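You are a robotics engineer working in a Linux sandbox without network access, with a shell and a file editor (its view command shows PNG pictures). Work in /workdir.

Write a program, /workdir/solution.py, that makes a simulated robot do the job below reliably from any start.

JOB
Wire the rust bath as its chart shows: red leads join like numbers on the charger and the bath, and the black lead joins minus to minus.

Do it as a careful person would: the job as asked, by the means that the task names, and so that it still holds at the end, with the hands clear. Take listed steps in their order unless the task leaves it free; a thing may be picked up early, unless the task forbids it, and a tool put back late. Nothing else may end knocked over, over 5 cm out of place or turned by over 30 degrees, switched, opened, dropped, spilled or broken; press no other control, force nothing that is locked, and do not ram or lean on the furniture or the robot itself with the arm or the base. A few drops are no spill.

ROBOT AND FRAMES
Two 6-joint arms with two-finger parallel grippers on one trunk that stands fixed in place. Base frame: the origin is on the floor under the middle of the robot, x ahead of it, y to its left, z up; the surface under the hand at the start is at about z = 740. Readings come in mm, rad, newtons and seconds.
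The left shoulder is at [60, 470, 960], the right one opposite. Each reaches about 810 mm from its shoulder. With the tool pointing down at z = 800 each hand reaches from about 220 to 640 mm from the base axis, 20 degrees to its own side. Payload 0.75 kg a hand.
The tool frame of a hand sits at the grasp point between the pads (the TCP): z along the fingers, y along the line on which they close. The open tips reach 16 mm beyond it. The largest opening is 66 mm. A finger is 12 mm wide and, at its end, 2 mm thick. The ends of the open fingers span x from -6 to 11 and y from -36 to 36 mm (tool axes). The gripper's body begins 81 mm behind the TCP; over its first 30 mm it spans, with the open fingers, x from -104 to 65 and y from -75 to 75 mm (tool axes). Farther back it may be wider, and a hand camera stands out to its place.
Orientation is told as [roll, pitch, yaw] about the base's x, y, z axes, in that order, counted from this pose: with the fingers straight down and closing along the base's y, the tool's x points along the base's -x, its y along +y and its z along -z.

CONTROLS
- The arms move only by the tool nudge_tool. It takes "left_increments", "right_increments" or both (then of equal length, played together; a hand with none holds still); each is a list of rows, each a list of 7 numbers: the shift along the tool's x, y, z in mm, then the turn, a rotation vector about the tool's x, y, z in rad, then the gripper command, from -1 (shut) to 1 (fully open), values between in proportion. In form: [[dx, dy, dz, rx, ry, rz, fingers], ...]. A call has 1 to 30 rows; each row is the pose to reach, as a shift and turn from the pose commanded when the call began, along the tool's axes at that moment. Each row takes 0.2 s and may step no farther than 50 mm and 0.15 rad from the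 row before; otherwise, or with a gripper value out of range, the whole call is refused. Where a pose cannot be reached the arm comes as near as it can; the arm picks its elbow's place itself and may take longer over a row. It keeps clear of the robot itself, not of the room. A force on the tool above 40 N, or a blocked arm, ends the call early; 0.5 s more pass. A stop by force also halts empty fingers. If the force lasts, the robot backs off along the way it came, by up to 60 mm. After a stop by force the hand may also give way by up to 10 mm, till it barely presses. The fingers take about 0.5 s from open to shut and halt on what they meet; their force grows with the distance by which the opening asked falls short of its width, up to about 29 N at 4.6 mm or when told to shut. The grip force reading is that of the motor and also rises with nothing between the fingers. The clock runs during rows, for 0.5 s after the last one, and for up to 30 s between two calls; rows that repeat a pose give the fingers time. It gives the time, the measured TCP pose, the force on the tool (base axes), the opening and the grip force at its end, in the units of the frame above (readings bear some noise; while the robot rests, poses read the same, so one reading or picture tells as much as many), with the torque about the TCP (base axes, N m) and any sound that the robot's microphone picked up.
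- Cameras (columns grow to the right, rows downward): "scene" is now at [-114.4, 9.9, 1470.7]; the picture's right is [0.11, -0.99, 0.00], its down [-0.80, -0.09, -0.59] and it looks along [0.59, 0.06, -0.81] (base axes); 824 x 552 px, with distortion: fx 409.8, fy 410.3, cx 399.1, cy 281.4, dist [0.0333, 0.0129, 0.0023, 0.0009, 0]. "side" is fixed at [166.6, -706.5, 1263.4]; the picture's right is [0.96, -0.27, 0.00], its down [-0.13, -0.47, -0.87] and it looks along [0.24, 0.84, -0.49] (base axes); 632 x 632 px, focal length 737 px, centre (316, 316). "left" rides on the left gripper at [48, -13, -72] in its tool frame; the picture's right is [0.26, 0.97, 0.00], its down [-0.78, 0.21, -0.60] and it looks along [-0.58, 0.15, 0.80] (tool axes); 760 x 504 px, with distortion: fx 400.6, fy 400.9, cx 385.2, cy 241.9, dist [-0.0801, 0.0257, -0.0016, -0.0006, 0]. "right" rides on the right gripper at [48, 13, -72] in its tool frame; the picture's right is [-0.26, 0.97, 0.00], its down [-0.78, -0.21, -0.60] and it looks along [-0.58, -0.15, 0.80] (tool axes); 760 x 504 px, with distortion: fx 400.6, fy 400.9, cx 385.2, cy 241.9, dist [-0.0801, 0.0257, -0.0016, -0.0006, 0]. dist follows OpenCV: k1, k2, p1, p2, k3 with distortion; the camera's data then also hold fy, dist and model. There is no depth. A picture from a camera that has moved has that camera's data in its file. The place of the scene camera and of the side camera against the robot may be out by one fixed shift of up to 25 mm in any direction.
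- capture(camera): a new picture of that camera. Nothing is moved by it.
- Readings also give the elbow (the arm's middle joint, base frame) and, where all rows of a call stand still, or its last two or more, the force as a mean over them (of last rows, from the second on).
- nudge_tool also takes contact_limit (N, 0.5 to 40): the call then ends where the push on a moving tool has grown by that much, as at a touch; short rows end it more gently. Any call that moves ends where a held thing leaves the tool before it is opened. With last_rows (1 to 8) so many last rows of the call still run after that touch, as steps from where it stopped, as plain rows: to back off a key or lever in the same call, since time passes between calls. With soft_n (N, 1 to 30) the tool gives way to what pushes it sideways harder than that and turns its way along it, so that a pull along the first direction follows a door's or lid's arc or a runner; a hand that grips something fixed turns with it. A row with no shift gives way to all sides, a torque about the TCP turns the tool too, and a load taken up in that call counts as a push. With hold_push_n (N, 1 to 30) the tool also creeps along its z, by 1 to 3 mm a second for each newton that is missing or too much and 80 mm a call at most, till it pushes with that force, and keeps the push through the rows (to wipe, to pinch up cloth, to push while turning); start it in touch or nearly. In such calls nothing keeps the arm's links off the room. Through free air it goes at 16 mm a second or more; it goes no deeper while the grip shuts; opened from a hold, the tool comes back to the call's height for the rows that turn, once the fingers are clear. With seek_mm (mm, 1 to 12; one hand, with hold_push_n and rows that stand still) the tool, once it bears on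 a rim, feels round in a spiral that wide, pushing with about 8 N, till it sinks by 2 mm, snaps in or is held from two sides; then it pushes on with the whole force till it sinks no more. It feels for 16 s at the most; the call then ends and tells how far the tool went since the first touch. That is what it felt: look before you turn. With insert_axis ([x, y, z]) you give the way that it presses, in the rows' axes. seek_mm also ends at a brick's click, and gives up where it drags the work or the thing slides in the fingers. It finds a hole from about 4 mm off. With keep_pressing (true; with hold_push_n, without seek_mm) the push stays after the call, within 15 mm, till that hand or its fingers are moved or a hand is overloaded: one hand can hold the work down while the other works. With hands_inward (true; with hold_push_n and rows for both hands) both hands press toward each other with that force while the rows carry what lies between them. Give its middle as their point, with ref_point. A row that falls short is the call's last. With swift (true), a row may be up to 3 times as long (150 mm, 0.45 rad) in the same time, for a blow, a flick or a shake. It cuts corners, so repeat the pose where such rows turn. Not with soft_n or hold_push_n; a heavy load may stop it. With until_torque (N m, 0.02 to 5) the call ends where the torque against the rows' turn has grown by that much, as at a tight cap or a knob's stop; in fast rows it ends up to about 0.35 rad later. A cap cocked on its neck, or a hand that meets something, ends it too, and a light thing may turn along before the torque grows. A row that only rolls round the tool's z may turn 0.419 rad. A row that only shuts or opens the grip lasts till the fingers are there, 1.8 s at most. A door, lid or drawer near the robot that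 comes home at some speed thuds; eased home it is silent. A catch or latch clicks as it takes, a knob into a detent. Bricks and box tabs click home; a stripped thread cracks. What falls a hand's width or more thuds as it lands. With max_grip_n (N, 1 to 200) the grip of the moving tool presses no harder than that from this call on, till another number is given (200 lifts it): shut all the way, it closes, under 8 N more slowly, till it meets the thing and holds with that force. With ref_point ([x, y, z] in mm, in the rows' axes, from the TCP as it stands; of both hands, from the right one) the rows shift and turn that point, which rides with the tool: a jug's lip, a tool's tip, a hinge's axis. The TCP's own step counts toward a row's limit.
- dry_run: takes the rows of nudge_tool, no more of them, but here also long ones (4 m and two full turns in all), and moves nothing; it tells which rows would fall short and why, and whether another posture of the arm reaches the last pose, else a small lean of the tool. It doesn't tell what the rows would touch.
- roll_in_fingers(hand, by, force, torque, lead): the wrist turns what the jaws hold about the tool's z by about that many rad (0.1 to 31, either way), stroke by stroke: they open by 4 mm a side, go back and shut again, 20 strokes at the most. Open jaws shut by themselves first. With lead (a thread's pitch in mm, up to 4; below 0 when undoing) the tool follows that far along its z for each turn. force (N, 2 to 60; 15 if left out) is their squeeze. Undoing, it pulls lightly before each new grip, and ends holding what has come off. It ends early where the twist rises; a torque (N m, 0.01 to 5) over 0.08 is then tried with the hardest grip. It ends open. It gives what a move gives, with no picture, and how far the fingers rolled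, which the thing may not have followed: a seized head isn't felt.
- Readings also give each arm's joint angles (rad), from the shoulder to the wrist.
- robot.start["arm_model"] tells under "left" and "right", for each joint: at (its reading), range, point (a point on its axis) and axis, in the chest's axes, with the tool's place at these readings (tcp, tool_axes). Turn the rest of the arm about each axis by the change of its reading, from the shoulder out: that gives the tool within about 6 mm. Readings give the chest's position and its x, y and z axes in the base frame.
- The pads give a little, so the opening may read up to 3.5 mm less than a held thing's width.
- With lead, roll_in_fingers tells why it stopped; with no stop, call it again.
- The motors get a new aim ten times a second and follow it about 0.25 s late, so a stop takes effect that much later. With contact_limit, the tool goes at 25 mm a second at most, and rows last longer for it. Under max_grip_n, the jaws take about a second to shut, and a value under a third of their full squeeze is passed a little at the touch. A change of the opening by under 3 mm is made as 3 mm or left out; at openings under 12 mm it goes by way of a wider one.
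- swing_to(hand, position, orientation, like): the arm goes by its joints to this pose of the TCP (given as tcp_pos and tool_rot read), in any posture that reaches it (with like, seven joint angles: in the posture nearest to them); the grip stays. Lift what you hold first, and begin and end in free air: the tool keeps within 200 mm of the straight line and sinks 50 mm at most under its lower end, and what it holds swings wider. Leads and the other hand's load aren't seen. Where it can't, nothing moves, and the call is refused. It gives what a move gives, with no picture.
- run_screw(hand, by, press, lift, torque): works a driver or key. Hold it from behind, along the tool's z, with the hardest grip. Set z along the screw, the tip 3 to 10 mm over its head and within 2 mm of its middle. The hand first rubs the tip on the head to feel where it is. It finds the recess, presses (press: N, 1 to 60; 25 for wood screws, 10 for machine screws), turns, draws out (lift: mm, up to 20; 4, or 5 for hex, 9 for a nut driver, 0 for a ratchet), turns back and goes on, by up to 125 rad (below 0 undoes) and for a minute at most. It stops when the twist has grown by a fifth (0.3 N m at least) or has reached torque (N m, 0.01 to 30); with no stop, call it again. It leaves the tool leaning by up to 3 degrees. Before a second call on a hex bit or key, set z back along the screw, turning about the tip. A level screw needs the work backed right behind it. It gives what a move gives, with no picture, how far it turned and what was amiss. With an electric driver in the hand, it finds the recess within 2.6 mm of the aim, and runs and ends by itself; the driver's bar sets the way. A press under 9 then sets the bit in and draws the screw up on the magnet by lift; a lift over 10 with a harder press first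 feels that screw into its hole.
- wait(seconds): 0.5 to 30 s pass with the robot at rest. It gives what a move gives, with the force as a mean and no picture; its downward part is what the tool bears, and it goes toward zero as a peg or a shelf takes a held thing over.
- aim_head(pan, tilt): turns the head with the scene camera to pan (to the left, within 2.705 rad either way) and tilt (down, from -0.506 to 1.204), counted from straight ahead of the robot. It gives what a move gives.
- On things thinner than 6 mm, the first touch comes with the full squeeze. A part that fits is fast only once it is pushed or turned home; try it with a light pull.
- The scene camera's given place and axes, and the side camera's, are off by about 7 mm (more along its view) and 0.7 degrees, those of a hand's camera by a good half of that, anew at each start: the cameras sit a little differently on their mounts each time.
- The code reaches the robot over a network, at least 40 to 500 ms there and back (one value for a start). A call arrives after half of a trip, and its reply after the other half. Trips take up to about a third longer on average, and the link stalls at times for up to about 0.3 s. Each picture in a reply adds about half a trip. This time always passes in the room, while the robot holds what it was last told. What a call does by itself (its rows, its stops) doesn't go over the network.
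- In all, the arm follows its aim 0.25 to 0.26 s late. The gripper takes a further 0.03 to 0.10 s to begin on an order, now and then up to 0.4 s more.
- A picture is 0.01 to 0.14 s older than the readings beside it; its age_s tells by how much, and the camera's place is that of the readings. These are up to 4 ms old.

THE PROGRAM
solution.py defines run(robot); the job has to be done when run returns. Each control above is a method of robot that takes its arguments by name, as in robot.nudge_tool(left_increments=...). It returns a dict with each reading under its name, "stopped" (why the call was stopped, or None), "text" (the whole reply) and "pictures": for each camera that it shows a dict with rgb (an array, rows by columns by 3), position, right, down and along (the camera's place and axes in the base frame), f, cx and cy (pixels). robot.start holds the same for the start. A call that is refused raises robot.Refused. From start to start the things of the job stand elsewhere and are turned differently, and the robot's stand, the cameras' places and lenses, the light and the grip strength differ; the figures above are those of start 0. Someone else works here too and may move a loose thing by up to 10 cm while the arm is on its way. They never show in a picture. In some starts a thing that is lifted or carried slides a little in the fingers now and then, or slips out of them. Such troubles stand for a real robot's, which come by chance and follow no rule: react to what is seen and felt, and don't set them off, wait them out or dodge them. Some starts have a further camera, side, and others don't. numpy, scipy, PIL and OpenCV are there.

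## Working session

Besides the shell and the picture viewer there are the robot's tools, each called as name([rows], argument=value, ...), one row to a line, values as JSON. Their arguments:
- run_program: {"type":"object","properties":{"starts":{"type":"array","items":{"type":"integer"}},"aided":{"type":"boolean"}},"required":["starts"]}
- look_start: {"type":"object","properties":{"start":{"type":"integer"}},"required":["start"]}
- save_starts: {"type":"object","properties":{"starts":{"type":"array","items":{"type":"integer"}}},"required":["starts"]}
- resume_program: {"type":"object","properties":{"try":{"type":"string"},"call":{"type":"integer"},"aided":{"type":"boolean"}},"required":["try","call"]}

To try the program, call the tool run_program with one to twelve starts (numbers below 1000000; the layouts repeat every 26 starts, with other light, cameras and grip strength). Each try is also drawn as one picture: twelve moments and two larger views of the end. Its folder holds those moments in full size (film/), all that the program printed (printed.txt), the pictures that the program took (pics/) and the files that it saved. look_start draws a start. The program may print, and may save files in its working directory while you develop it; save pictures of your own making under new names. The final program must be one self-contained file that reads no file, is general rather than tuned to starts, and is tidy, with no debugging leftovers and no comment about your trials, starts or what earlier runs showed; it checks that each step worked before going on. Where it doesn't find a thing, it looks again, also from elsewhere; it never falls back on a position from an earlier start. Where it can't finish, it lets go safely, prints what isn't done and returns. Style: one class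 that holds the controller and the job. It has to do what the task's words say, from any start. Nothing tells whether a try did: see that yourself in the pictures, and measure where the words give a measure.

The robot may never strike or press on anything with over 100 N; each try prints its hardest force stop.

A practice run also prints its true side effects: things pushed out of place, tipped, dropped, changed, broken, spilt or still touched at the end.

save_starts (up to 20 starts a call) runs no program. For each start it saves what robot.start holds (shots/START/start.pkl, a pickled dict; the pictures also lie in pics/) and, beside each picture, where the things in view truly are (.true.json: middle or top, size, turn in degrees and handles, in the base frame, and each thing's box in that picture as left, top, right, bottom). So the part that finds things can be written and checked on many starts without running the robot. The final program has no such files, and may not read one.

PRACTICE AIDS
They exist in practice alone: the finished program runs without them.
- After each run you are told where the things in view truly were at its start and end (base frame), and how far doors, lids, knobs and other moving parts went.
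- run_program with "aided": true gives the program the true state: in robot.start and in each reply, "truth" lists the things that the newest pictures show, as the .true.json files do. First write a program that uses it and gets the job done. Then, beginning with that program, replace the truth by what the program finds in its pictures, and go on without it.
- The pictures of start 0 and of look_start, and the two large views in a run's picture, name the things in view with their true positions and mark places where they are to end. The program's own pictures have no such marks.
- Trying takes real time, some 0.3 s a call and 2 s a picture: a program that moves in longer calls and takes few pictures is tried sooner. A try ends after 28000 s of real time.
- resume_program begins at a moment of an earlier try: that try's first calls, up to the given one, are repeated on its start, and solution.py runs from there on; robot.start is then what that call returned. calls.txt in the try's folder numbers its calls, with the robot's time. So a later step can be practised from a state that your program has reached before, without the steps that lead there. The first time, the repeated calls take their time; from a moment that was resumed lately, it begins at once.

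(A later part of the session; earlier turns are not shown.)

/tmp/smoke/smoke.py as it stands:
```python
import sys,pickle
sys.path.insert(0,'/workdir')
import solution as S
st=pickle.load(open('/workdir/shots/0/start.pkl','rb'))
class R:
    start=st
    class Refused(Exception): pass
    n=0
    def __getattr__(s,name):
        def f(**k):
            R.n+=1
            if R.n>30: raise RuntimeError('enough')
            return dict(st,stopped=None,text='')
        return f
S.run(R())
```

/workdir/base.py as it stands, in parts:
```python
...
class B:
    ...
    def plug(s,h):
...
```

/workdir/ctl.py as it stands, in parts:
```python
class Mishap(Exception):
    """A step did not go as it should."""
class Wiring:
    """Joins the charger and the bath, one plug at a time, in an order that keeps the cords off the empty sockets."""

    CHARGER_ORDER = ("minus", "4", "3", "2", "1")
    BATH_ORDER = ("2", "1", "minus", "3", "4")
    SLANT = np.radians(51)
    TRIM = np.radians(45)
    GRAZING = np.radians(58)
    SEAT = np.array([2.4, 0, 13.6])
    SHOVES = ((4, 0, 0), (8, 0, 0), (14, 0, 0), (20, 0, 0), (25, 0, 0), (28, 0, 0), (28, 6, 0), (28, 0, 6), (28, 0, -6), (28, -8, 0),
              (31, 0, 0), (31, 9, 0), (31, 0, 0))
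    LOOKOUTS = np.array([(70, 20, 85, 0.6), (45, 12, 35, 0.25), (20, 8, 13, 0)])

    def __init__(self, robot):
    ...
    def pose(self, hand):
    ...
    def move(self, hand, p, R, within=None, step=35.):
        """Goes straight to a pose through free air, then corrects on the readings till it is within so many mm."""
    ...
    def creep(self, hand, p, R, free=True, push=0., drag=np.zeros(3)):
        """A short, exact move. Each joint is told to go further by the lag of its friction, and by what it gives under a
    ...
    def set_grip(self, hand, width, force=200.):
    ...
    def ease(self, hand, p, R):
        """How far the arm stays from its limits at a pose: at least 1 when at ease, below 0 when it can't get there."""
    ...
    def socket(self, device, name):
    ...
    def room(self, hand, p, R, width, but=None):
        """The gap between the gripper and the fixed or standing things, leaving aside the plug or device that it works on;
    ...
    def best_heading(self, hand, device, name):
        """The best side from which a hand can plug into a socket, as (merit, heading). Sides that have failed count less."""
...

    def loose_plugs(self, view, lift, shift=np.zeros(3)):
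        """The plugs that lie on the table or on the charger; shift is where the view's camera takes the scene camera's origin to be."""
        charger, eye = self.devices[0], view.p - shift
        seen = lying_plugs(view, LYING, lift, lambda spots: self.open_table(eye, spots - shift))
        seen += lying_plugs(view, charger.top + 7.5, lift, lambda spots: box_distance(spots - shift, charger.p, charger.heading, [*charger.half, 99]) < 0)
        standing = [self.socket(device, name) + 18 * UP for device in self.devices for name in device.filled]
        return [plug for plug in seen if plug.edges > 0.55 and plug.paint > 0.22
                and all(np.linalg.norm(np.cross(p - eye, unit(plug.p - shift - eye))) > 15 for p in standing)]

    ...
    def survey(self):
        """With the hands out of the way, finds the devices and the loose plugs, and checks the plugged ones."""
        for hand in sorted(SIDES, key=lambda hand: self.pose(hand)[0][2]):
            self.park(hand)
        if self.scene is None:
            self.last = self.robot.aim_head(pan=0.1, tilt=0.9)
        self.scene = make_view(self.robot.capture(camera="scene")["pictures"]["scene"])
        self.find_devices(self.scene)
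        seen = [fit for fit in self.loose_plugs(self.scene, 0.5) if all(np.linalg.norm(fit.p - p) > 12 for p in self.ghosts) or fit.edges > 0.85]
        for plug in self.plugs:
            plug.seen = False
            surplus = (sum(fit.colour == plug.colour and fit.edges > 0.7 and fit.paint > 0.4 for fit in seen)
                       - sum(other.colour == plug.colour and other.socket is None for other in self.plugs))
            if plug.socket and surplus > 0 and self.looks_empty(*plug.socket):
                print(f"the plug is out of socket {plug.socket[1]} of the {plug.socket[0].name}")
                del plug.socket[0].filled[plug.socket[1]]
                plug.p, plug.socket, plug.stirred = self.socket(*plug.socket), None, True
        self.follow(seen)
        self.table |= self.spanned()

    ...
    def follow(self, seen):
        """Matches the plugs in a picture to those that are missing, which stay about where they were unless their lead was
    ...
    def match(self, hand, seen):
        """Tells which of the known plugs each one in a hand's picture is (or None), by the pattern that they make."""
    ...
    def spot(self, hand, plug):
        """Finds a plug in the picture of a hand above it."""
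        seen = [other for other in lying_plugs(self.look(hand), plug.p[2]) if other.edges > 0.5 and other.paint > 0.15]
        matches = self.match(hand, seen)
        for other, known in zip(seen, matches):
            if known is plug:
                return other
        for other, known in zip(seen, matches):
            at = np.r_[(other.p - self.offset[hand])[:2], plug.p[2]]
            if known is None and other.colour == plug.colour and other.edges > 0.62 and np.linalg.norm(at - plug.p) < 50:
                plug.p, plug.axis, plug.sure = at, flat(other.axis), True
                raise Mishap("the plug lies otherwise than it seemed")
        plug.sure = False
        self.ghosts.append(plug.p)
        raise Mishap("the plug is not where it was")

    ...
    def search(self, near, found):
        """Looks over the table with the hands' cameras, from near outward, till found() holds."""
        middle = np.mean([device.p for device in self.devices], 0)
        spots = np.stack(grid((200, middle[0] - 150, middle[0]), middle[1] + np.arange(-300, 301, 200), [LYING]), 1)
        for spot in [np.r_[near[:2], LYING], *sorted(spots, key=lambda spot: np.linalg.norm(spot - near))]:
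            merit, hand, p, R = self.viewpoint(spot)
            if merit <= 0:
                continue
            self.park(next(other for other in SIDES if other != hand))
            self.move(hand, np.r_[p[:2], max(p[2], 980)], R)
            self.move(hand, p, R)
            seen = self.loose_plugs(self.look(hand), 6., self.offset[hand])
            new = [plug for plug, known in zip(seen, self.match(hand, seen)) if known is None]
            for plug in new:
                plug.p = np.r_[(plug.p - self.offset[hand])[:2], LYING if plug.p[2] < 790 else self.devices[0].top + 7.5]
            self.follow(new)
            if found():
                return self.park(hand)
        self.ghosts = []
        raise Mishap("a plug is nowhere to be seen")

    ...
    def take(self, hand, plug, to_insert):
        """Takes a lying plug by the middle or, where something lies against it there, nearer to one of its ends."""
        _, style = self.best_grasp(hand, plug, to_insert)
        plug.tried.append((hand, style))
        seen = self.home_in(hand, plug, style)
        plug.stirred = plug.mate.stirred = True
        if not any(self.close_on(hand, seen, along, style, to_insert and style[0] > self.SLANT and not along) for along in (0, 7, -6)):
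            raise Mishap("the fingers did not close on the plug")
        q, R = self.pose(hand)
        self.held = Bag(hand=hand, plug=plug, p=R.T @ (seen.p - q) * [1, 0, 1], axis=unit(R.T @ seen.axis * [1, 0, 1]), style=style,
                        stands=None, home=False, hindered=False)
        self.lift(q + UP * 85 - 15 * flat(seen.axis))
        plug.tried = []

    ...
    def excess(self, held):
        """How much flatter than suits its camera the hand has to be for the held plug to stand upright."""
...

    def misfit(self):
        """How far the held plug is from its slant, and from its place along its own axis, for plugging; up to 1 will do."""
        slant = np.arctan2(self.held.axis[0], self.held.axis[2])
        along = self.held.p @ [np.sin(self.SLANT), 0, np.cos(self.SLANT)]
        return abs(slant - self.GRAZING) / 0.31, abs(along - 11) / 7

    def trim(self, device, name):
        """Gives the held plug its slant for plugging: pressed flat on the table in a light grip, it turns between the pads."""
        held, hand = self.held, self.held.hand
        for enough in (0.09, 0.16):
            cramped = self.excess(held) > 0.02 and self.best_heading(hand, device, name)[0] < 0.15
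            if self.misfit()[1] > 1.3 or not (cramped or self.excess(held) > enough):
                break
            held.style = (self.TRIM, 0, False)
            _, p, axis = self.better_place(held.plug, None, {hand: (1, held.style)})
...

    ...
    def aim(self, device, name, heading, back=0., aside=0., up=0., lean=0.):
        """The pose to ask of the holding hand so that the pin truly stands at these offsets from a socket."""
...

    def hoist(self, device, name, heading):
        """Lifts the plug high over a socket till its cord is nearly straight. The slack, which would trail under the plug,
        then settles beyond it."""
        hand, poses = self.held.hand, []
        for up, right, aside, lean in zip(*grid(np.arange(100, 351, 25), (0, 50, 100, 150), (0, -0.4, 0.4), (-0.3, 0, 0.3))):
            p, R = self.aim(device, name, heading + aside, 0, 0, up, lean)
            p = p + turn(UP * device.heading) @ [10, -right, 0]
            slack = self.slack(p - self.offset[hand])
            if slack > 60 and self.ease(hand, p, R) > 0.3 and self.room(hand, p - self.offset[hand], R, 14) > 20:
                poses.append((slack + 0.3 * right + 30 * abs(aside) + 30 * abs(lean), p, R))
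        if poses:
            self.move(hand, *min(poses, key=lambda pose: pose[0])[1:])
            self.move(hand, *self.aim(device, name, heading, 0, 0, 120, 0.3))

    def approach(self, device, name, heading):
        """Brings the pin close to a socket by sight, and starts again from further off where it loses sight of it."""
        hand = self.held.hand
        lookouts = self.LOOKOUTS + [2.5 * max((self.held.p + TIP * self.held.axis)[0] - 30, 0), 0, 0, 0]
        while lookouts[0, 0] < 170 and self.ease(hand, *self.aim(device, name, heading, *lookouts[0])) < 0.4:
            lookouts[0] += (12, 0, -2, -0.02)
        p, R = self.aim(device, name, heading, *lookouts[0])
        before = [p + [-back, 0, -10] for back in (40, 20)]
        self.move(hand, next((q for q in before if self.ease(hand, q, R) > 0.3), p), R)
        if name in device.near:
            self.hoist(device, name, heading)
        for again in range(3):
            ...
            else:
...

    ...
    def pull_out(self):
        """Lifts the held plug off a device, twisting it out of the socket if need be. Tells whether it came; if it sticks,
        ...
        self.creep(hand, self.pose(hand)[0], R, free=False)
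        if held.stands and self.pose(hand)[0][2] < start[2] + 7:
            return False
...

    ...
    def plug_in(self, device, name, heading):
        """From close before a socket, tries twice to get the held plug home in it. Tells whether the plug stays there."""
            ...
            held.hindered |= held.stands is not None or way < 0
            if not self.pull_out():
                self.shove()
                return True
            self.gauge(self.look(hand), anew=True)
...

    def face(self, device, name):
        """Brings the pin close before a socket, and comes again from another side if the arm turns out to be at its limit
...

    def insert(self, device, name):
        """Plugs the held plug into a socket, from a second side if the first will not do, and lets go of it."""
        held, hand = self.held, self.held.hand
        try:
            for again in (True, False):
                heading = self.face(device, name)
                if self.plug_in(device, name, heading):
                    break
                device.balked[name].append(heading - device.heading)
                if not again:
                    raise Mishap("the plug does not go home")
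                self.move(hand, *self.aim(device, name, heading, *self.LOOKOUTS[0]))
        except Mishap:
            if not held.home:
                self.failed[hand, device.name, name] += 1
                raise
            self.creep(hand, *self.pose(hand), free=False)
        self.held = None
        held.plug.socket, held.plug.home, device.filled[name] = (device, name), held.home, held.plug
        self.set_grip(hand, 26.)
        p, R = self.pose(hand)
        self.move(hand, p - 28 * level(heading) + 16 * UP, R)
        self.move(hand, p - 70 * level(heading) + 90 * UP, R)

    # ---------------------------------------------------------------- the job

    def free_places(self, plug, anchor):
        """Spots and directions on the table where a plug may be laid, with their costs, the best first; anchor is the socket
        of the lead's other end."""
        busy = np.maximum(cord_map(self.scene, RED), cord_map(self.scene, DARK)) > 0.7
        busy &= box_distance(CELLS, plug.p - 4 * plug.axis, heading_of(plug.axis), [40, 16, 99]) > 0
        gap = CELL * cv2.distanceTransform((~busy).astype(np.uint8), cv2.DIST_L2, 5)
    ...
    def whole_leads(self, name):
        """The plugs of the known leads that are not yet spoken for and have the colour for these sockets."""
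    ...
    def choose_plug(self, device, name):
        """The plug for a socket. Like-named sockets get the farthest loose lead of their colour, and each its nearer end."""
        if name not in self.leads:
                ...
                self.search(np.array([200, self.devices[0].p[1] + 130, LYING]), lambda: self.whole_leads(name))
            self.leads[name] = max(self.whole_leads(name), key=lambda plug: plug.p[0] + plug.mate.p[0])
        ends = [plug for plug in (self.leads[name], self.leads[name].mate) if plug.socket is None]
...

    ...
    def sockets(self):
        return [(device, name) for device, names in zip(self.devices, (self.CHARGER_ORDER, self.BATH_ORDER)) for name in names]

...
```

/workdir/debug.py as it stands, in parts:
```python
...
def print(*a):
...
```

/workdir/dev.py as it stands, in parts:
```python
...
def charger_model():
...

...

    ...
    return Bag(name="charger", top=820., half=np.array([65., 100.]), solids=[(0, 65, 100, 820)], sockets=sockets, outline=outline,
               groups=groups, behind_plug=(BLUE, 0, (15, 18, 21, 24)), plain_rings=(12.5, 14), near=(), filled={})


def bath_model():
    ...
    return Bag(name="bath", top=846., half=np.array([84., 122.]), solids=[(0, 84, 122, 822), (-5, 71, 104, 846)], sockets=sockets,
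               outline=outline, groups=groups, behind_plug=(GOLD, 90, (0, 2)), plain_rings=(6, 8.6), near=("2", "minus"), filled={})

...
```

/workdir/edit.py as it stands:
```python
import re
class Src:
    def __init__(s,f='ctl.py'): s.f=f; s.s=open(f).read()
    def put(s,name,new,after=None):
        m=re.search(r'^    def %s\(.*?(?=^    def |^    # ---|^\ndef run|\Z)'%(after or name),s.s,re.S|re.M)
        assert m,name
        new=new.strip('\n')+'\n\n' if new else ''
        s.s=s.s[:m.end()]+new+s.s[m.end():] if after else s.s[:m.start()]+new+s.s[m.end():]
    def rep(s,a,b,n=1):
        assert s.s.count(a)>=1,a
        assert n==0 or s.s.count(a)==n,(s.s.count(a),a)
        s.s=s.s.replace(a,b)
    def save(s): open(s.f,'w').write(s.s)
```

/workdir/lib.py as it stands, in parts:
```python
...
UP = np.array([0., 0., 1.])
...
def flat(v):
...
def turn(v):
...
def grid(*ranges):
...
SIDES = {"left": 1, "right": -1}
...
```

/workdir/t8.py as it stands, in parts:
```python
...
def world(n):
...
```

```bash
cd /workdir && cp ctl.py ctl_v9h.py && cat > ed13.py <<'EOF'
from edit import Src
s=Src('ctl.py')
s.rep('''    """Joins the charger and the bath, one plug at a time, in an order that keeps the cords off the empty sockets."""

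    CHARGER_ORDER = ("minus", "4", "3", "2", "1")
    BATH_ORDER = ("2", "1", "minus", "3", "4")
''','''    """Joins the charger and the bath lead by lead, in an order that keeps the cords off the empty sockets."""

    ORDER = ("1", "2", "minus", "3", "4")
''')
s.rep('''        return [(device, name) for device, names in zip(self.devices, (self.CHARGER_ORDER, self.BATH_ORDER)) for name in names]''',
'''        return [(device, name) for name in self.ORDER for device in self.devices]''')
s.rep('get the farthest loose lead','get the nearest loose lead')
s.rep('self.leads[name] = max(self.whole_leads(name), key','self.leads[name] = min(self.whole_leads(name), key')
s.rep('''        if name in device.near:
''','''        if self.held.plug.mate.socket:
''')
s.put('hoist','''
    def hoist(self, device, name, heading):
        """Lifts the plug high over a socket till its cord is nearly straight. The slack, which would trail under the plug,
        then settles beyond it."""
        hand, highs, lows = self.held.hand, [], []

        def feasible(p, R):
            return self.ease(hand, p, R) > 0.3 and self.room(hand, p - self.offset[hand], R, 14) > 20

        for up, right, back, aside, lean in zip(*grid(np.arange(100, 351, 25), (0, 50, 100, 150), (-10, 40), (0, -0.4, 0.4), (-0.3, 0, 0.3))):
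            p, R = self.aim(device, name, heading + aside, 0, 0, up, lean)
            p = p - turn(UP * device.heading) @ [back, right, 0]
            slack = self.slack(p - self.offset[hand])
            if slack > 60 and feasible(p, R):
                highs.append((slack + 0.3 * right + back + 30 * abs(aside) + 30 * abs(lean), p, R))
        for back, lean in zip(*grid((-20, 0, 20, 40), (0, 0.3))):
            p, R = self.aim(device, name, heading, back, 0, 120, lean)
            if feasible(p, R):
                lows.append((back - 30 * lean, p, R))
        if highs and lows:
            for poses in (highs, lows):
                self.move(hand, *min(poses, key=lambda pose: pose[0])[1:])
''')
s.put('misfit','''
    def misfit(self):
        """How far the held plug is from its slant, from its place along its own axis and from its depth between the pads,
        for plugging; up to 1 will do."""
        slant = np.arctan2(self.held.axis[0], self.held.axis[2])
        along = self.held.p @ [np.sin(self.SLANT), 0, np.cos(self.SLANT)]
        depth = ([-1.6, 0, 15] - self.held.p) @ [-np.cos(slant), 0, np.sin(slant)]
        return abs(slant - self.GRAZING) / 0.31, abs(along - 11) / 7, (4.5 - depth) / 4
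''')
s.rep('''            if self.misfit()[1] > 1.3 or not (cramped or self.excess(held) > enough):''',
'''            if self.misfit()[1] > 1.3 or not (cramped or self.excess(held) > enough or self.misfit()[2] > 1):''')
s.rep('self.pose(hand)[0][2] < start[2] + 7:','self.pose(hand)[0][2] < start[2] + 12:')
s.put('insert','''
    def insert(self, device, name):
        """Plugs the held plug into a socket, from a second side if the first will not do, and lets go of it."""
        held, hand = self.held, self.held.hand
        held.socket = (device, name)
        try:
            for again in (True, False):
                heading = self.face(device, name)
                if self.plug_in(device, name, heading):
                    break
                device.balked[name].append(heading - device.heading)
                if not again:
                    raise Mishap("the plug does not go home")
                self.move(hand, *self.aim(device, name, heading, *self.LOOKOUTS[0]))
        except Mishap:
            if not held.home:
                self.failed[hand, device.name, name] += 1
                raise
            self.creep(hand, *self.pose(hand), free=False)
        self.let_go()

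    def let_go(self):
        """Leaves the held plug standing in its socket."""
        held, hand, (device, name) = self.held, self.held.hand, self.held.socket
        self.held = None
        held.plug.socket, held.plug.home, device.filled[name] = held.socket, held.home, held.plug
        self.set_grip(hand, 26.)
        p, R = self.pose(hand)
        for back, up in ((28, 16), (70, 90)):
            self.move(hand, p - back * flat(R[:, 2]) + up * UP, R)
''')
s.rep('stands=None, home=False, hindered=False)','socket=None, stands=None, home=False, hindered=False)')
s.rep('''            if not self.pull_out():
                return
            self.move(hand, np.r_[start''','''            if not self.pull_out():
                return self.let_go()
            self.move(hand, np.r_[start''')
s.rep('''        seen = [fit for fit in self.loose_plugs(self.scene, 0.5) if all(np.linalg.norm(fit.p - p) > 12 for p in self.ghosts) or fit.edges > 0.85]
''','''        seen = [fit for fit in self.loose_plugs(self.scene, 0.5) if self.credible(fit)]
''')
s.put('credible','''
    def credible(self, fit):
        """Whether a find is plain to see, or else does not lie where a closer look has shown nothing."""
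        return fit.edges > 0.85 or all(np.linalg.norm(fit.p - p) > 12 for p in self.ghosts)
''',after='loose_plugs')
s.rep('''            self.follow(new)
''','''            others = [plug for plug in self.plugs if plug.socket is None and plug.seen and not any(plug is known for known in matches)]
            self.follow([plug for plug in new if self.credible(plug) and not any(
                other.colour == plug.colour and np.linalg.norm(other.p - plug.p) < 55 and other.axis @ plug.axis > 0.8 for other in others)])
''')
s.rep('''            new = [plug for plug, known in zip(seen, self.match(hand, seen)) if known is None]
''','''            matches = self.match(hand, seen)
            new = [plug for plug, known in zip(seen, matches) if known is None]
''')
s.save()
d=open('dev.py').read()
d=d.replace(' near=(),','').replace(' near=("2", "minus"),','')
open('dev.py','w').write(d)
EOF
python3 ed13.py && python3 build.py 'LIMIT=12' && python3 chk.py; cat t8.py; cat > t37.py <<'EOF'
from t8 import *
import time
for n in range(0,26,2):
    w=world(n); c,b=w.devices; o='%2d'%n
    for k in ('1','2','minus','3','4'):
        c.filled[k]=w.plugs[0]
        w.held=None
        m,h,hand=max((*w.best_heading(h,b,k),h) for h in SIDES)
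        w.held=Bag(hand=hand,p=np.array([4.,0,12]),axis=np.array([np.sin(w.GRAZING),0,np.cos(w.GRAZING)]),plug=Bag(mate=Bag(socket=(c,k))))
        mv=[]; w.move=lambda hand,p,R,**kw: mv.append((p,R))
        t=time.time(); w.hoist(b,k,h)
        o+=' | %s%s '%(k[0],hand[0])+' '.join(str((p+R@w.held.p-w.socket(b,k)).round().astype(int).tolist()).replace(' ','') for p,R in mv)+(' s%d'%w.slack(mv[0][0]) if mv else '')
        b.filled[k]=w.plugs[0]
    print(o,'%.1f'%(time.time()-t))
EOF
python3 t37.py
```

```text
from lib import *
import pickle,json
np.set_printoptions(precision=1,suppress=True,linewidth=200)
def world(n):
    st=pickle.load(open(f"shots/{n}/start.pkl",'rb')); T={}
    import glob
    for f in glob.glob(f'shots/{n}/pics/*.true.json'):
        for t in json.load(open(f))['things']: T[(t['name'],tuple(t['centre']))]=t
    w=Wiring(Bag(start=st)); T=list(T.values())
    import os
    C=pickle.load(open('worlds.pkl','rb')) if os.path.exists('worlds.pkl') else {}
    if n not in C:
        v=make_view(st['pictures']['scene']); F=[find_device(v,d,np.array([520,50,d.top]),np.eye(3),300,0.55,[8,8,.5,.005,.005,.08],8) for d in w.devices]
        t=[t for t in T if 'bath' in t['name']]; P=np.array([t['centre'] for t in T if 'plug' in t['name']])
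        ds=np.array([P[np.linalg.norm(P-q.p,axis=1).argmin()]-q.p-3.5*q.axis for q in lying_plugs(v,LYING,.5) if q.edges>.7]); sh=np.r_[t[0]['centre'][:2]-F[1].p[:2],0] if t else np.median(ds,0)*[1,1,0]
        C[n]=[(f.p+sh,heading_of(f.R[:,0]),f.score) for f in F]; pickle.dump(C,open('worlds.pkl','wb'))
    for d,c in zip(w.devices,C[n]): d.p,d.heading,d.score=c
    P=[t for t in T if 'plug' in t['name']]; mid=np.mean([t['centre'][1] for t in P])
    for t in P:
        a=level(np.radians(t['yaw']+90)); a=a*np.sign(a[1])*np.sign(t['centre'][1]-mid)
        w.plugs.append(Bag(p=np.array([*t['centre'][:2],LYING])-3.5*a,axis=a,colour=RED if 'red' in t['name'] else DARK,seen=True,missed=False,stirred=False,sure=False,mate=None,socket=None,tried=[],laid=[]))
    return w
if __name__=='__main__':
  for n in range(26):
    w=world(n)
    if not w: print(n,'none'); continue
    o='%2d %.1f %.1f'%(n,*[d.score for d in w.devices])
    for p in sorted(w.plugs,key=lambda p:-p.p[0])[:4]:
        gap=min(box_distance(p.p,d.p,d.heading,[*d.half,200]) for d in w.devices)
        a=max(w.best_grasp(h,p,True)[0] for h in SIDES); b=max(w.best_grasp(h,p,False) for h in SIDES)
        o+=' | %s%3d g%3d %4.1f %4.1f r%4.2f'%('L' if p.axis[1]>0 else 'R',p.p[0],gap,a,b[0],abs(b[1][1]))
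    print(o)
 0 | 1r [1,-2,329] [19,5,150] s65 | 2r [10,-50,331] [20,0,150] s62 | mr [10,0,381] [29,0,149] s61 | 3r [10,0,231] [29,4,149] s66 | 4r [10,0,281] [29,0,149] s70 0.3
 2 | 1r [12,-50,306] [20,1,150] s60 | 2r [10,0,356] [29,1,149] s70 | mr [10,0,380] [29,1,149] s64 | 3r [10,0,256] [27,-10,149] s65 | 4r [10,0,280] [29,-3,149] s73 0.3
 4 | 1l [2,5,354] [20,-3,150] s66 | 2l [1,0,354] [29,0,149] s76 | mr [2,-4,379] [20,0,150] s65 | 3r [10,0,256] [20,3,150] s68 | 4r [10,0,306] [29,0,149] s60 0.4
 6 | 1r [-1,-52,304] [0,0,150] s60 | 2r [6,-100,306] [20,-1,150] s60 | mr [10,0,380] [29,-1,149] s68 | 3r [10,0,256] [26,-12,149] s64 | 4r [10,0,306] [29,-1,149] s65 0.4
 8 | 1r [11,-50,281] [0,0,150] s62 | 2r [11,-50,331] [20,0,150] s61 | mr [10,0,381] [29,1,149] s62 | 3r [10,0,231] [19,-7,150] s67 | 4r [10,0,281] [29,1,149] s72 0.3
10 | 1r [10,-50,306] [20,0,150] s62 | 2r [10,-50,330] [29,0,149] s72 | mr [10,0,380] [29,0,149] s69 | 3r [10,0,256] [29,4,149] s63 | 4r [10,0,306] [29,0,149] s65 0.4
12 | 1r [1,-1,329] [20,3,150] s74 | 2r [1,0,379] [29,1,149] s60 | mr [10,0,380] [29,1,149] s69 | 3r [10,0,255] [27,-10,149] s63 | 4r [10,0,305] [29,1,149] s65 0.4
14 | 1l [1,0,329] [20,-2,150] s69 | 2l [2,3,379] [29,-3,149] s62 | mr [1,-4,379] [20,-2,150] s69 | 3r [10,-1,230] [29,1,149] s69 | 4r [10,-1,306] [29,-3,149] s63 0.4
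16 | 1l [1,0,329] [20,0,150] s75 | 2l [1,0,379] [29,0,149] s62 | ml [2,5,379] [20,-3,150] s79 | 3r [10,0,256] [20,3,150] s60 | 4r [10,0,306] [29,0,149] s66 0.4
18 | 1r [3,-5,329] [0,0,150] s61 | 2r [1,0,354] [20,2,150] s72 | mr [10,1,380] [29,3,149] s61 | 3r [10,1,230] [19,-6,150] s69 | 4r [10,1,280] [29,3,149] s70 0.3
20 | 1l [1,0,329] [20,-1,150] s75 | 2l [10,-1,356] [29,-2,149] s74 | ml [2,3,379] [20,-1,150] s73 | 3r [1,-1,254] [20,2,150] s63 | 4r [1,0,304] [29,-2,149] s61 0.3
22 | 1r [1,-1,329] [20,3,150] s74 | 2r [10,-50,330] [29,0,149] s71 | mr [10,0,380] [29,0,149] s64 | 3r [10,0,256] [27,-11,149] s65 | 4r [1,0,304] [29,0,149] s60 0.4
24 | 1r [1,0,329] [20,0,150] s76 | 2r [10,-50,330] [29,0,149] s69 | mr [10,0,380] [29,0,149] s67 | 3r [1,-1,254] [29,4,149] s63 | 4r [10,0,306] [29,0,149] s61 0.4
```

```bash
cd /tmp/smoke && timeout 120 python3 smoke.py 2>&1 | tail -3; cd /workdir; tail -5 solution.py
```

```text
               ^^^^^^^^^^^^^^^^^^^^^^^^^^^^
RuntimeError: enough

    except _Enough: _print("gave up")
    except Exception: L(_tb.format_exc()); _print(_tb.format_exc()[-300:])
    _flush()

LIMIT=12
```

run_program(starts=[60,62,66,70,73,76])

```text
start 60: the program ran to its end; ended at 1861 s after 1182 calls; force stops 0; side effects: none; picture: runs/050_start60/film.png
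truly, at the start (base frame, mm): red lead middle [279.0, 28.0, 743.0]; red banana plug middle [274.0, 296.0, 747.0], turned 180.0 degrees; red banana plug middle [284.0, -241.0, 747.0], turned 179.0 degrees; red lead middle [326.0, 26.0, 743.0]; red banana plug middle [318.0, 294.0, 747.0], turned -180.0 degrees; red banana plug middle [335.0, -243.0, 747.0], turned 180.0 degrees; red lead middle [402.0, 27.0, 743.0]; red banana plug middle [402.0, 296.0, 747.0], turned -180.0 degrees; red banana plug middle [402.0, -242.0, 747.0], turned 180.0 degrees; red lead middle [440.0, 29.0, 743.0]; red banana plug middle [440.0, 298.0, 747.0], turned 179.0 degrees; red banana plug middle [440.0, -240.0, 747.0], turned 178.0 degrees; black lead middle [369.0, 30.0, 743.0]; black banana plug middle [369.0, 299.0, 747.0], turned -180.0 degrees; black banana plug middle [369.0, -239.0, 747.0], turned 180.0 degrees; blue charger middle [532.0, 169.0, 780.0], turned -91.0 degrees
truly, at the end (base frame, mm): red lead middle [574.0, 124.0, 861.0]; red banana plug middle [516.0, 245.0, 831.0], turned 168.0 degrees; red banana plug middle [603.0, -5.0, 857.0], turned -102.0 degrees; red lead middle [600.0, 89.0, 865.0]; red banana plug middle [516.0, 207.0, 832.0], turned 26.0 degrees; red banana plug middle [513.0, -6.0, 857.0], turned 159.0 degrees; red lead middle [610.0, -5.0, 876.0]; red banana plug middle [515.0, 169.0, 831.0], turned 29.0 degrees; red banana plug middle [605.0, -177.0, 857.0], turned 128.0 degrees; red lead middle [573.0, -43.0, 885.0]; red banana plug middle [515.0, 131.0, 831.0], turned -23.0 degrees; red banana plug middle [515.0, -178.0, 857.0], turned -178.0 degrees; black lead middle [592.0, -31.0, 867.0]; black banana plug middle [514.0, 93.0, 831.0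], turned 3.0 degrees; black banana plug middle [529.0, -91.0, 857.0], turned 133.0 degrees; grooved sheave middle [565.0, -615.0, 748.0], turned -90.0 degrees
all five leads are plugged in mishaps 2

start 62: the program ran to its end; ended at 1193 s after 807 calls; force stops 0; side effects: none; picture: runs/050_start62/film.png
truly, at the start (base frame, mm): red lead middle [243.0, 15.0, 743.0]; red banana plug middle [249.0, 283.0, 747.0], turned 178.0 degrees; red banana plug middle [238.0, -254.0, 747.0], turned 177.0 degrees; red lead middle [282.0, -13.0, 743.0]; red banana plug middle [281.0, 256.0, 747.0], turned 179.0 degrees; red banana plug middle [283.0, -282.0, 747.0], turned 178.0 degrees; red lead middle [352.0, -23.0, 743.0]; red banana plug middle [352.0, 246.0, 747.0], turned -180.0 degrees; red banana plug middle [352.0, -292.0, 747.0], turned 180.0 degrees; red lead middle [385.0, -15.0, 743.0]; red banana plug middle [385.0, 254.0, 747.0], turned -180.0 degrees; red banana plug middle [385.0, -284.0, 747.0], turned 180.0 degrees; black lead middle [313.0, -11.0, 743.0]; black banana plug middle [313.0, 258.0, 747.0], turned 179.0 degrees; black banana plug middle [314.0, -280.0, 747.0], turned 178.0 degrees; blue charger middle [488.0, 114.0, 780.0], turned -94.0 degrees
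truly, at the end (base frame, mm): red lead middle [559.0, 54.0, 839.0]; red banana plug middle [477.0, 191.0, 831.0], turned 4.0 degrees; red banana plug middle [549.0, -46.0, 857.0], turned 112.0 degrees; red lead middle [543.0, 45.0, 847.0]; red banana plug middle [474.0, 153.0, 831.0], turned 17.0 degrees; red banana plug middle [459.0, -46.0, 857.0], turned 154.0 degrees; red lead middle [538.0, -67.0, 890.0]; red banana plug middle [471.0, 115.0, 831.0], turned -1.0 degrees; red banana plug middle [549.0, -218.0, 857.0], turned 145.0 degrees; red lead middle [533.0, -81.0, 892.0]; red banana plug middle [469.0, 77.0, 831.0], turned -5.0 degrees; red banana plug middle [459.0, -218.0, 857.0], turned 116.0 degrees; black lead middle [509.0, -59.0, 852.0]; black banana plug middle [466.0, 39.0, 831.0], turned -3.0 degrees; black banana plug middle [474.0, -132.0, 857.0], turned -18.0 degrees; grooved sheave middle [515.0, -665.0, 748.0], turned -90.0 degrees
all five leads are plugged in mishaps 1

start 66: the program ran to its end; ended at 1293 s after 853 calls; force stops 0; side effects: none; picture: runs/050_start66/film.png
truly, at the start (base frame, mm): red lead middle [241.0, 95.0, 743.0]; red banana plug middle [232.0, 364.0, 747.0], turned -179.0 degrees; red banana plug middle [250.0, -173.0, 747.0], turned -180.0 degrees; red lead middle [284.0, 55.0, 743.0]; red banana plug middle [279.0, 324.0, 747.0], turned 180.0 degrees; red banana plug middle [289.0, -214.0, 747.0], turned 179.0 degrees; red lead middle [352.0, 77.0, 743.0]; red banana plug middle [352.0, 346.0, 747.0], turned -180.0 degrees; red banana plug middle [352.0, -192.0, 747.0], turned 180.0 degrees; red lead middle [396.0, 45.0, 743.0]; red banana plug middle [390.0, 315.0,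 747.0], turned 175.0 degrees; red banana plug middle [430.0, -222.0, 747.0], turned 175.0 degrees; black lead middle [319.0, 80.0, 743.0]; black banana plug middle [319.0, 349.0, 747.0], turned -180.0 degrees; black banana plug middle [319.0, -189.0, 747.0], turned 180.0 degrees; grey rust bath middle [514.0, -34.0, 793.0], turned -96.0 degrees
truly, at the end (base frame, mm): red lead middle [604.0, 155.0, 846.0]; red banana plug middle [489.0, 295.0, 831.0], turned 35.0 degrees; red banana plug middle [626.0, 38.0, 857.0], turned 64.0 degrees; red lead middle [592.0, 167.0, 849.0]; red banana plug middle [486.0, 257.0, 831.0], turned 23.0 degrees; red banana plug middle [541.0, 67.0, 857.0], turned 166.0 degrees; red lead middle [524.0, 47.0, 839.0]; red banana plug middle [482.0, 219.0, 831.0], turned -3.0 degrees; red banana plug middle [570.0, -124.0, 857.0], turned 123.0 degrees; red lead middle [535.0, 18.0, 899.0]; red banana plug middle [479.0, 181.0, 831.0], turned -5.0 degrees; red banana plug middle [484.0, -95.0, 857.0], turned 124.0 degrees; black lead middle [572.0, 25.0, 877.0]; black banana plug middle [476.0, 143.0, 832.0], turned 2.0 degrees; black banana plug middle [527.0, -19.0, 857.0], turned 89.0 degrees; grooved sheave middle [515.0, -565.0, 748.0], turned -90.0 degrees
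all five leads are plugged in mishaps 0

start 70: the program ran to its end; ended at 1051 s after 808 calls; force stops 0; side effects: none; picture: runs/050_start70/film.png
truly, at the start (base frame, mm): red lead middle [274.0, 23.0, 743.0]; red banana plug middle [272.0, 292.0, 747.0], turned 179.0 degrees; red banana plug middle [277.0, -246.0, 747.0], turned 179.0 degrees; red lead middle [325.0, 13.0, 743.0]; red banana plug middle [322.0, 282.0, 747.0], turned 179.0 degrees; red banana plug middle [328.0, -256.0, 747.0], turned 179.0 degrees; red lead middle [402.0, 27.0, 743.0]; red banana plug middle [402.0, 296.0, 747.0], turned -180.0 degrees; red banana plug middle [402.0, -242.0, 747.0], turned 180.0 degrees; red lead middle [435.0, 35.0, 743.0]; red banana plug middle [435.0, 304.0, 747.0], turned -180.0 degrees; red banana plug middle [435.0, -234.0, 747.0], turned 180.0 degrees; black lead middle [360.0, 31.0, 743.0]; black banana plug middle [361.0, 300.0, 747.0], turned 179.0 degrees; black banana plug middle [360.0, -238.0, 747.0], turned 178.0 degrees; grey rust bath middle [558.0, -98.0, 793.0], turned -85.0 degrees
truly, at the end (base frame, mm): red lead middle [611.0, 102.0, 841.0]; red banana plug middle [515.0, 237.0, 831.0], turned 11.0 degrees; red banana plug middle [600.0, -11.0, 857.0], turned 130.0 degrees; red lead middle [592.0, 84.0, 854.0]; red banana plug middle [519.0, 199.0, 831.0], turned 16.0 degrees; red banana plug middle [511.0, -18.0, 857.0], turned 163.0 degrees; red lead middle [621.0, -11.0, 890.0]; red banana plug middle [522.0, 161.0, 831.0], turned 14.0 degrees; red banana plug middle [613.0, -183.0, 857.0], turned 82.0 degrees; red lead middle [577.0, -49.0, 890.0]; red banana plug middle [525.0, 123.0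, 831.0], turned -18.0 degrees; red banana plug middle [523.0, -189.0, 857.0], turned -174.0 degrees; black lead middle [559.0, -38.0, 858.0]; black banana plug middle [528.0, 85.0, 831.0], turned 0.0 degrees; black banana plug middle [532.0, -102.0, 857.0], turned -72.0 degrees; grooved sheave middle [565.0, -615.0, 748.0], turned -90.0 degrees
all five leads are plugged in mishaps 0

start 73: the program ran to its end; ended at 1900 s after 1056 calls; force stops 0; side effects: none; picture: runs/050_start73/film.png
truly, at the start (base frame, mm): red lead middle [244.0, 119.0, 743.0]; red banana plug middle [241.0, 388.0, 747.0], turned 179.0 degrees; red banana plug middle [247.0, -150.0, 747.0], turned 179.0 degrees; red lead middle [277.0, 104.0, 743.0]; red banana plug middle [277.0, 373.0, 747.0], turned 179.0 degrees; red banana plug middle [277.0, -165.0, 747.0], turned 178.0 degrees; red lead middle [352.0, 127.0, 743.0]; red banana plug middle [352.0, 396.0, 747.0], turned -180.0 degrees; red banana plug middle [352.0, -142.0, 747.0], turned 180.0 degrees; red lead middle [404.0, 147.0, 743.0]; red banana plug middle [422.0, 415.0, 747.0], turned 175.0 degrees; red banana plug middle [387.0, -122.0, 747.0], turned 174.0 degrees; black lead middle [317.0, 144.0, 743.0]; black banana plug middle [321.0, 413.0, 747.0], turned 178.0 degrees; black banana plug middle [313.0, -125.0, 747.0], turned 177.0 degrees; blue charger middle [496.0, 270.0, 780.0], turned -90.0 degrees
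truly, at the end (base frame, mm): red lead middle [568.0, 210.0, 833.0]; red banana plug middle [479.0, 346.0, 831.0], turned 56.0 degrees; red banana plug middle [553.0, 107.0, 857.0], turned 69.0 degrees; red lead middle [549.0, 216.0, 845.0]; red banana plug middle [479.0, 308.0, 831.0], turned 6.0 degrees; red banana plug middle [463.0, 102.0, 857.0], turned -140.0 degrees; red lead middle [570.0, 99.0, 878.0]; red banana plug middle [479.0, 270.0, 831.0], turned 17.0 degrees; red banana plug middle [563.0, -65.0, 857.0], turned 139.0 degrees; red lead middle [528.0, 68.0, 882.0]; red banana plug middle [479.0, 232.0, 831.0], turned 1.0 degrees; red banana plug middle [473.0, -70.0, 857.0], turned -153.0 degrees; black lead middle [551.0, 105.0, 852.0]; black banana plug middle [480.0, 194.0, 831.0], turned 9.0 degrees; black banana plug middle [483.0, 17.0, 857.0], turned 160.0 degrees; blue charger middle [496.0, 270.0, 780.0], turned -90.0 degrees
all five leads are plugged in mishaps 8

start 76: the program ran to its end; ended at 1120 s after 788 calls; force stops 1, the hardest at 44 N; side effects: none; picture: runs/050_start76/film.png
truly, at the start (base frame, mm): red lead middle [243.0, -56.0, 743.0]; red banana plug middle [233.0, 213.0, 747.0], turned -179.0 degrees; red banana plug middle [253.0, -324.0, 747.0], turned -180.0 degrees; red lead middle [286.0, -25.0, 743.0]; red banana plug middle [286.0, 244.0, 747.0], turned -180.0 degrees; red banana plug middle [286.0, -294.0, 747.0], turned 180.0 degrees; red lead middle [352.0, -23.0, 743.0]; red banana plug middle [352.0, 246.0, 747.0], turned -180.0 degrees; red banana plug middle [352.0, -292.0, 747.0], turned 180.0 degrees; red lead middle [385.0, -21.0, 743.0]; red banana plug middle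 [384.0, 248.0, 747.0], turned 179.0 degrees; red banana plug middle [387.0, -290.0, 747.0], turned 178.0 degrees; black lead middle [319.0, -5.0, 743.0]; black banana plug middle [317.0, 264.0, 747.0], turned 179.0 degrees; black banana plug middle [322.0, -274.0, 747.0], turned 179.0 degrees; blue charger middle [492.0, 113.0, 780.0], turned -94.0 degrees
truly, at the end (base frame, mm): red lead middle [561.0, 50.0, 837.0]; red banana plug middle [481.0, 190.0, 831.0], turned 28.0 degrees; red banana plug middle [549.0, -46.0, 857.0], turned 89.0 degrees; red lead middle [548.0, 49.0, 861.0]; red banana plug middle [478.0, 152.0, 831.0], turned 18.0 degrees; red banana plug middle [459.0, -46.0, 857.0], turned 156.0 degrees; red lead middle [567.0, -52.0, 870.0]; red banana plug middle [475.0, 115.0, 831.0], turned 12.0 degrees; red banana plug middle [549.0, -218.0, 857.0], turned 113.0 degrees; red lead middle [534.0, -68.0, 868.0]; red banana plug middle [473.0, 77.0, 831.0], turned -27.0 degrees; red banana plug middle [459.0, -218.0, 857.0], turned -131.0 degrees; black lead middle [546.0, -35.0, 849.0]; black banana plug middle [470.0, 39.0, 831.0], turned 2.0 degrees; black banana plug middle [474.0, -132.0, 857.0], turned -114.0 degrees; grey rust bath middle [495.0, -132.0, 793.0], turned -90.0 degrees
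all five leads are plugged in mishaps 1
```

```bash
cd /workdir; cp ctl.py ctl_v10.py; cp dev.py dev_v10.py; python3 ev.py 050 40
```

```text
== runs/050_start60
#4 charger 1: TlR[268 307] Ic1#41 p p pull_out p p pull_out sweep p p pull_out p p pull_out !!#229 the plug does not go home put_back pull_out lay
#255 charger 1: TlR[341 242] !!#273 the plug does not take its place in the finge put_back pull_out lay
#301 charger 1: search TlR[338 302] Ic1#345 p SNAP
#383 bath 1: TrR[334 -123] Ib1#435 p p shove SNAP
#508 charger 2: TlR[315 308] Ic2#525 p SNAP
#561 bath 2: TrR[352 -149] Ib2#594 p SNAP
#634 charger minus: TlK[364 311] Icminus#669 p p SNAP
#717 bath minus: TrK[352 -239] Ibminus#751 p SNAP
#789 charger 3: TlR[397 308] Ic3#822 p p pull_out p p pull_out sweep p SNAP
#968 bath 3: TrR[391 -198] Ib3#1000 p SNAP
#1039 charger 4: TlR[436 311] Ic4#1073 p SNAP
#1111 bath 4: TrR[432 -232] Ib4#1142 p SNAP all five leads are plugged in
== runs/050_start62
#4 charger 1: TlR[258 310] Ic1#41 p SNAP
#77 bath 1: TrR[289 -146] Ib1#112 p SNAP
#149 charger 2: TlR[291 283] Ic2#167 p SNAP
#205 bath 2: TrR[306 -182] Ib2#240 p SNAP
#284 charger minus: TlK[324 284] Icminus#299 p SNAP
#335 bath minus: TrK[334 -253] !!#354 the fingers did not close on the plug
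#357 bath minus: TrK[334 -253] Ibminus#388 p p SNAP
#438 charger 3: TlR[363 272] Ic3#474 p SNAP
#514 bath 3: TrR[353 -253] Ib3#547 p p pull_out p shove SNAP
#644 charger 4: TlR[397 280] Ic4#680 p SNAP
#720 bath 4: TrR[377 -259] Ib4#754 p p SNAP all five leads are plugged in
== runs/050_start66
#4 charger 1: TlR[223 344] Ic1#40 p SNAP
#80 bath 1: TlR[288 -98] Ib1#96 p SNAP
#138 charger 2: TlR[271 305] Ic2#155 p SNAP
#195 bath 2: TrR[317 -112] Ib2#235 p SNAP
#279 charger minus: TlK[310 330] Icminus#317 p SNAP
#355 bath minus: TrK[309 -218] Ibminus#389 p SNAP
#426 charger 3: TlR[344 328] Ic3#466 p shove pull_out sweep p p shove SNAP
#609 bath 3: TrR[354 -171] Ib3#643 p SNAP
#680 charger 4: TlR[383 297] Ic4#714 p pull_out p SNAP
#777 bath 4: TrR[426 -225] Ib4#808 p SNAP all five leads are plugged in
== runs/050_start70
#4 charger 1: TlR[259 286] Ic1#37 p SNAP
#76 bath 1: TrR[316 -122] Ib1#113 p SNAP
#157 charger 2: TlR[310 276] Ic2#175 p SNAP
#211 bath 2: TrR[348 -152] Ib2#246 p shove SNAP
#302 charger minus: TlK[348 296] Icminus#317 p SNAP
#353 bath minus: TrK[343 -234] Ibminus#369 sweep p SNAP
#435 charger 3: TlR[390 292] Ic3#471 p SNAP
#510 bath 3: TrR[393 -219] Ib3#543 p SNAP
#584 charger 4: TlR[423 301] Ic4#617 p p pull_out p SNAP
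#698 bath 4: pickrR[430 -238] lay
#731 bath 4: TrR[370 -213] Ib4#770 p SNAP all five leads are plugged in
== runs/050_start73
#4 charger 1: TlR[232 373] Ic1#37 p SNAP
#76 bath 1: TlR[273 -70] Ib1#92 p p SNAP
#145 charger 2: TlR[265 362] Ic2#162 p shove SNAP
#212 bath 2: picklR[380 14] !!#216 the plug is not where it was
#220 bath 2: search picklR[355 19] !!#258 the plug is not where it was
#262 bath 2: search picklR[355 19] !!#295 the plug is not where it was
#299 bath 2: search picklR[355 19] !!#332 the plug is not where it was
#336 bath 2: search picklR[355 19] !!#369 the plug is not where it was
#373 bath 2: search picklR[359 42] !!#419 the plug does not sit well in the fingers put_back pull_out lay
#442 bath 2: TlR[313 -13] !!#445 the plug lies otherwise than it seemed
#448 bath 2: TlR[312 -14] !!#451 the plug lies otherwise than it seemed
#454 bath 2: TrR[312 -13] Ib2#486 p SNAP
#524 charger minus: TlK[310 397] Icminus#559 p SNAP
#600 bath minus: TrK[301 -140] Ibminus#637 p SNAP
#681 charger 3: TlR[341 380] Ic3#714 p p SNAP
#768 bath 3: TrR[341 -114] Ib3#801 p SNAP
#841 charger 4: picklR[410 400] lay
#873 charger 4: TlR[318 360] Ic4#910 p SNAP
#946 bath 4: pickrR[377 -120] lay
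#980 bath 4: TrR[318 -114] Ib4#1016 p SNAP all five leads are plugged in
== runs/050_start76
#4 charger 1: TlR[233 235] Ic1#37 p shove SNAP
#88 bath 1: TrR[287 -158] Ib1#127 p SNAP
#171 charger 2: TlR[284 265] Ic2#187 p SNAP
#226 bath 2: TrR[289 -152] Ib2#265 p SNAP
#306 charger minus: TlK[315 285] Icminus#339 p SNAP
#375 bath minus: TrK[327 -252] !!#385 the right arm was stopped: stopped in row 2 (
#388 bath minus: TrK[327 -252] Ibminus#422 p SNAP
#464 charger 3: TlR[350 267] Ic3#496 p SNAP
#533 bath 3: TrR[350 -219] Ib3#564 p SNAP
#605 charger 4: TlR[381 269] Ic4#634 p SNAP
#671 bath 4: rake
#693 bath 4: TrR[318 -201] Ib4#725 p p shove SNAP all five leads are plugged in
```

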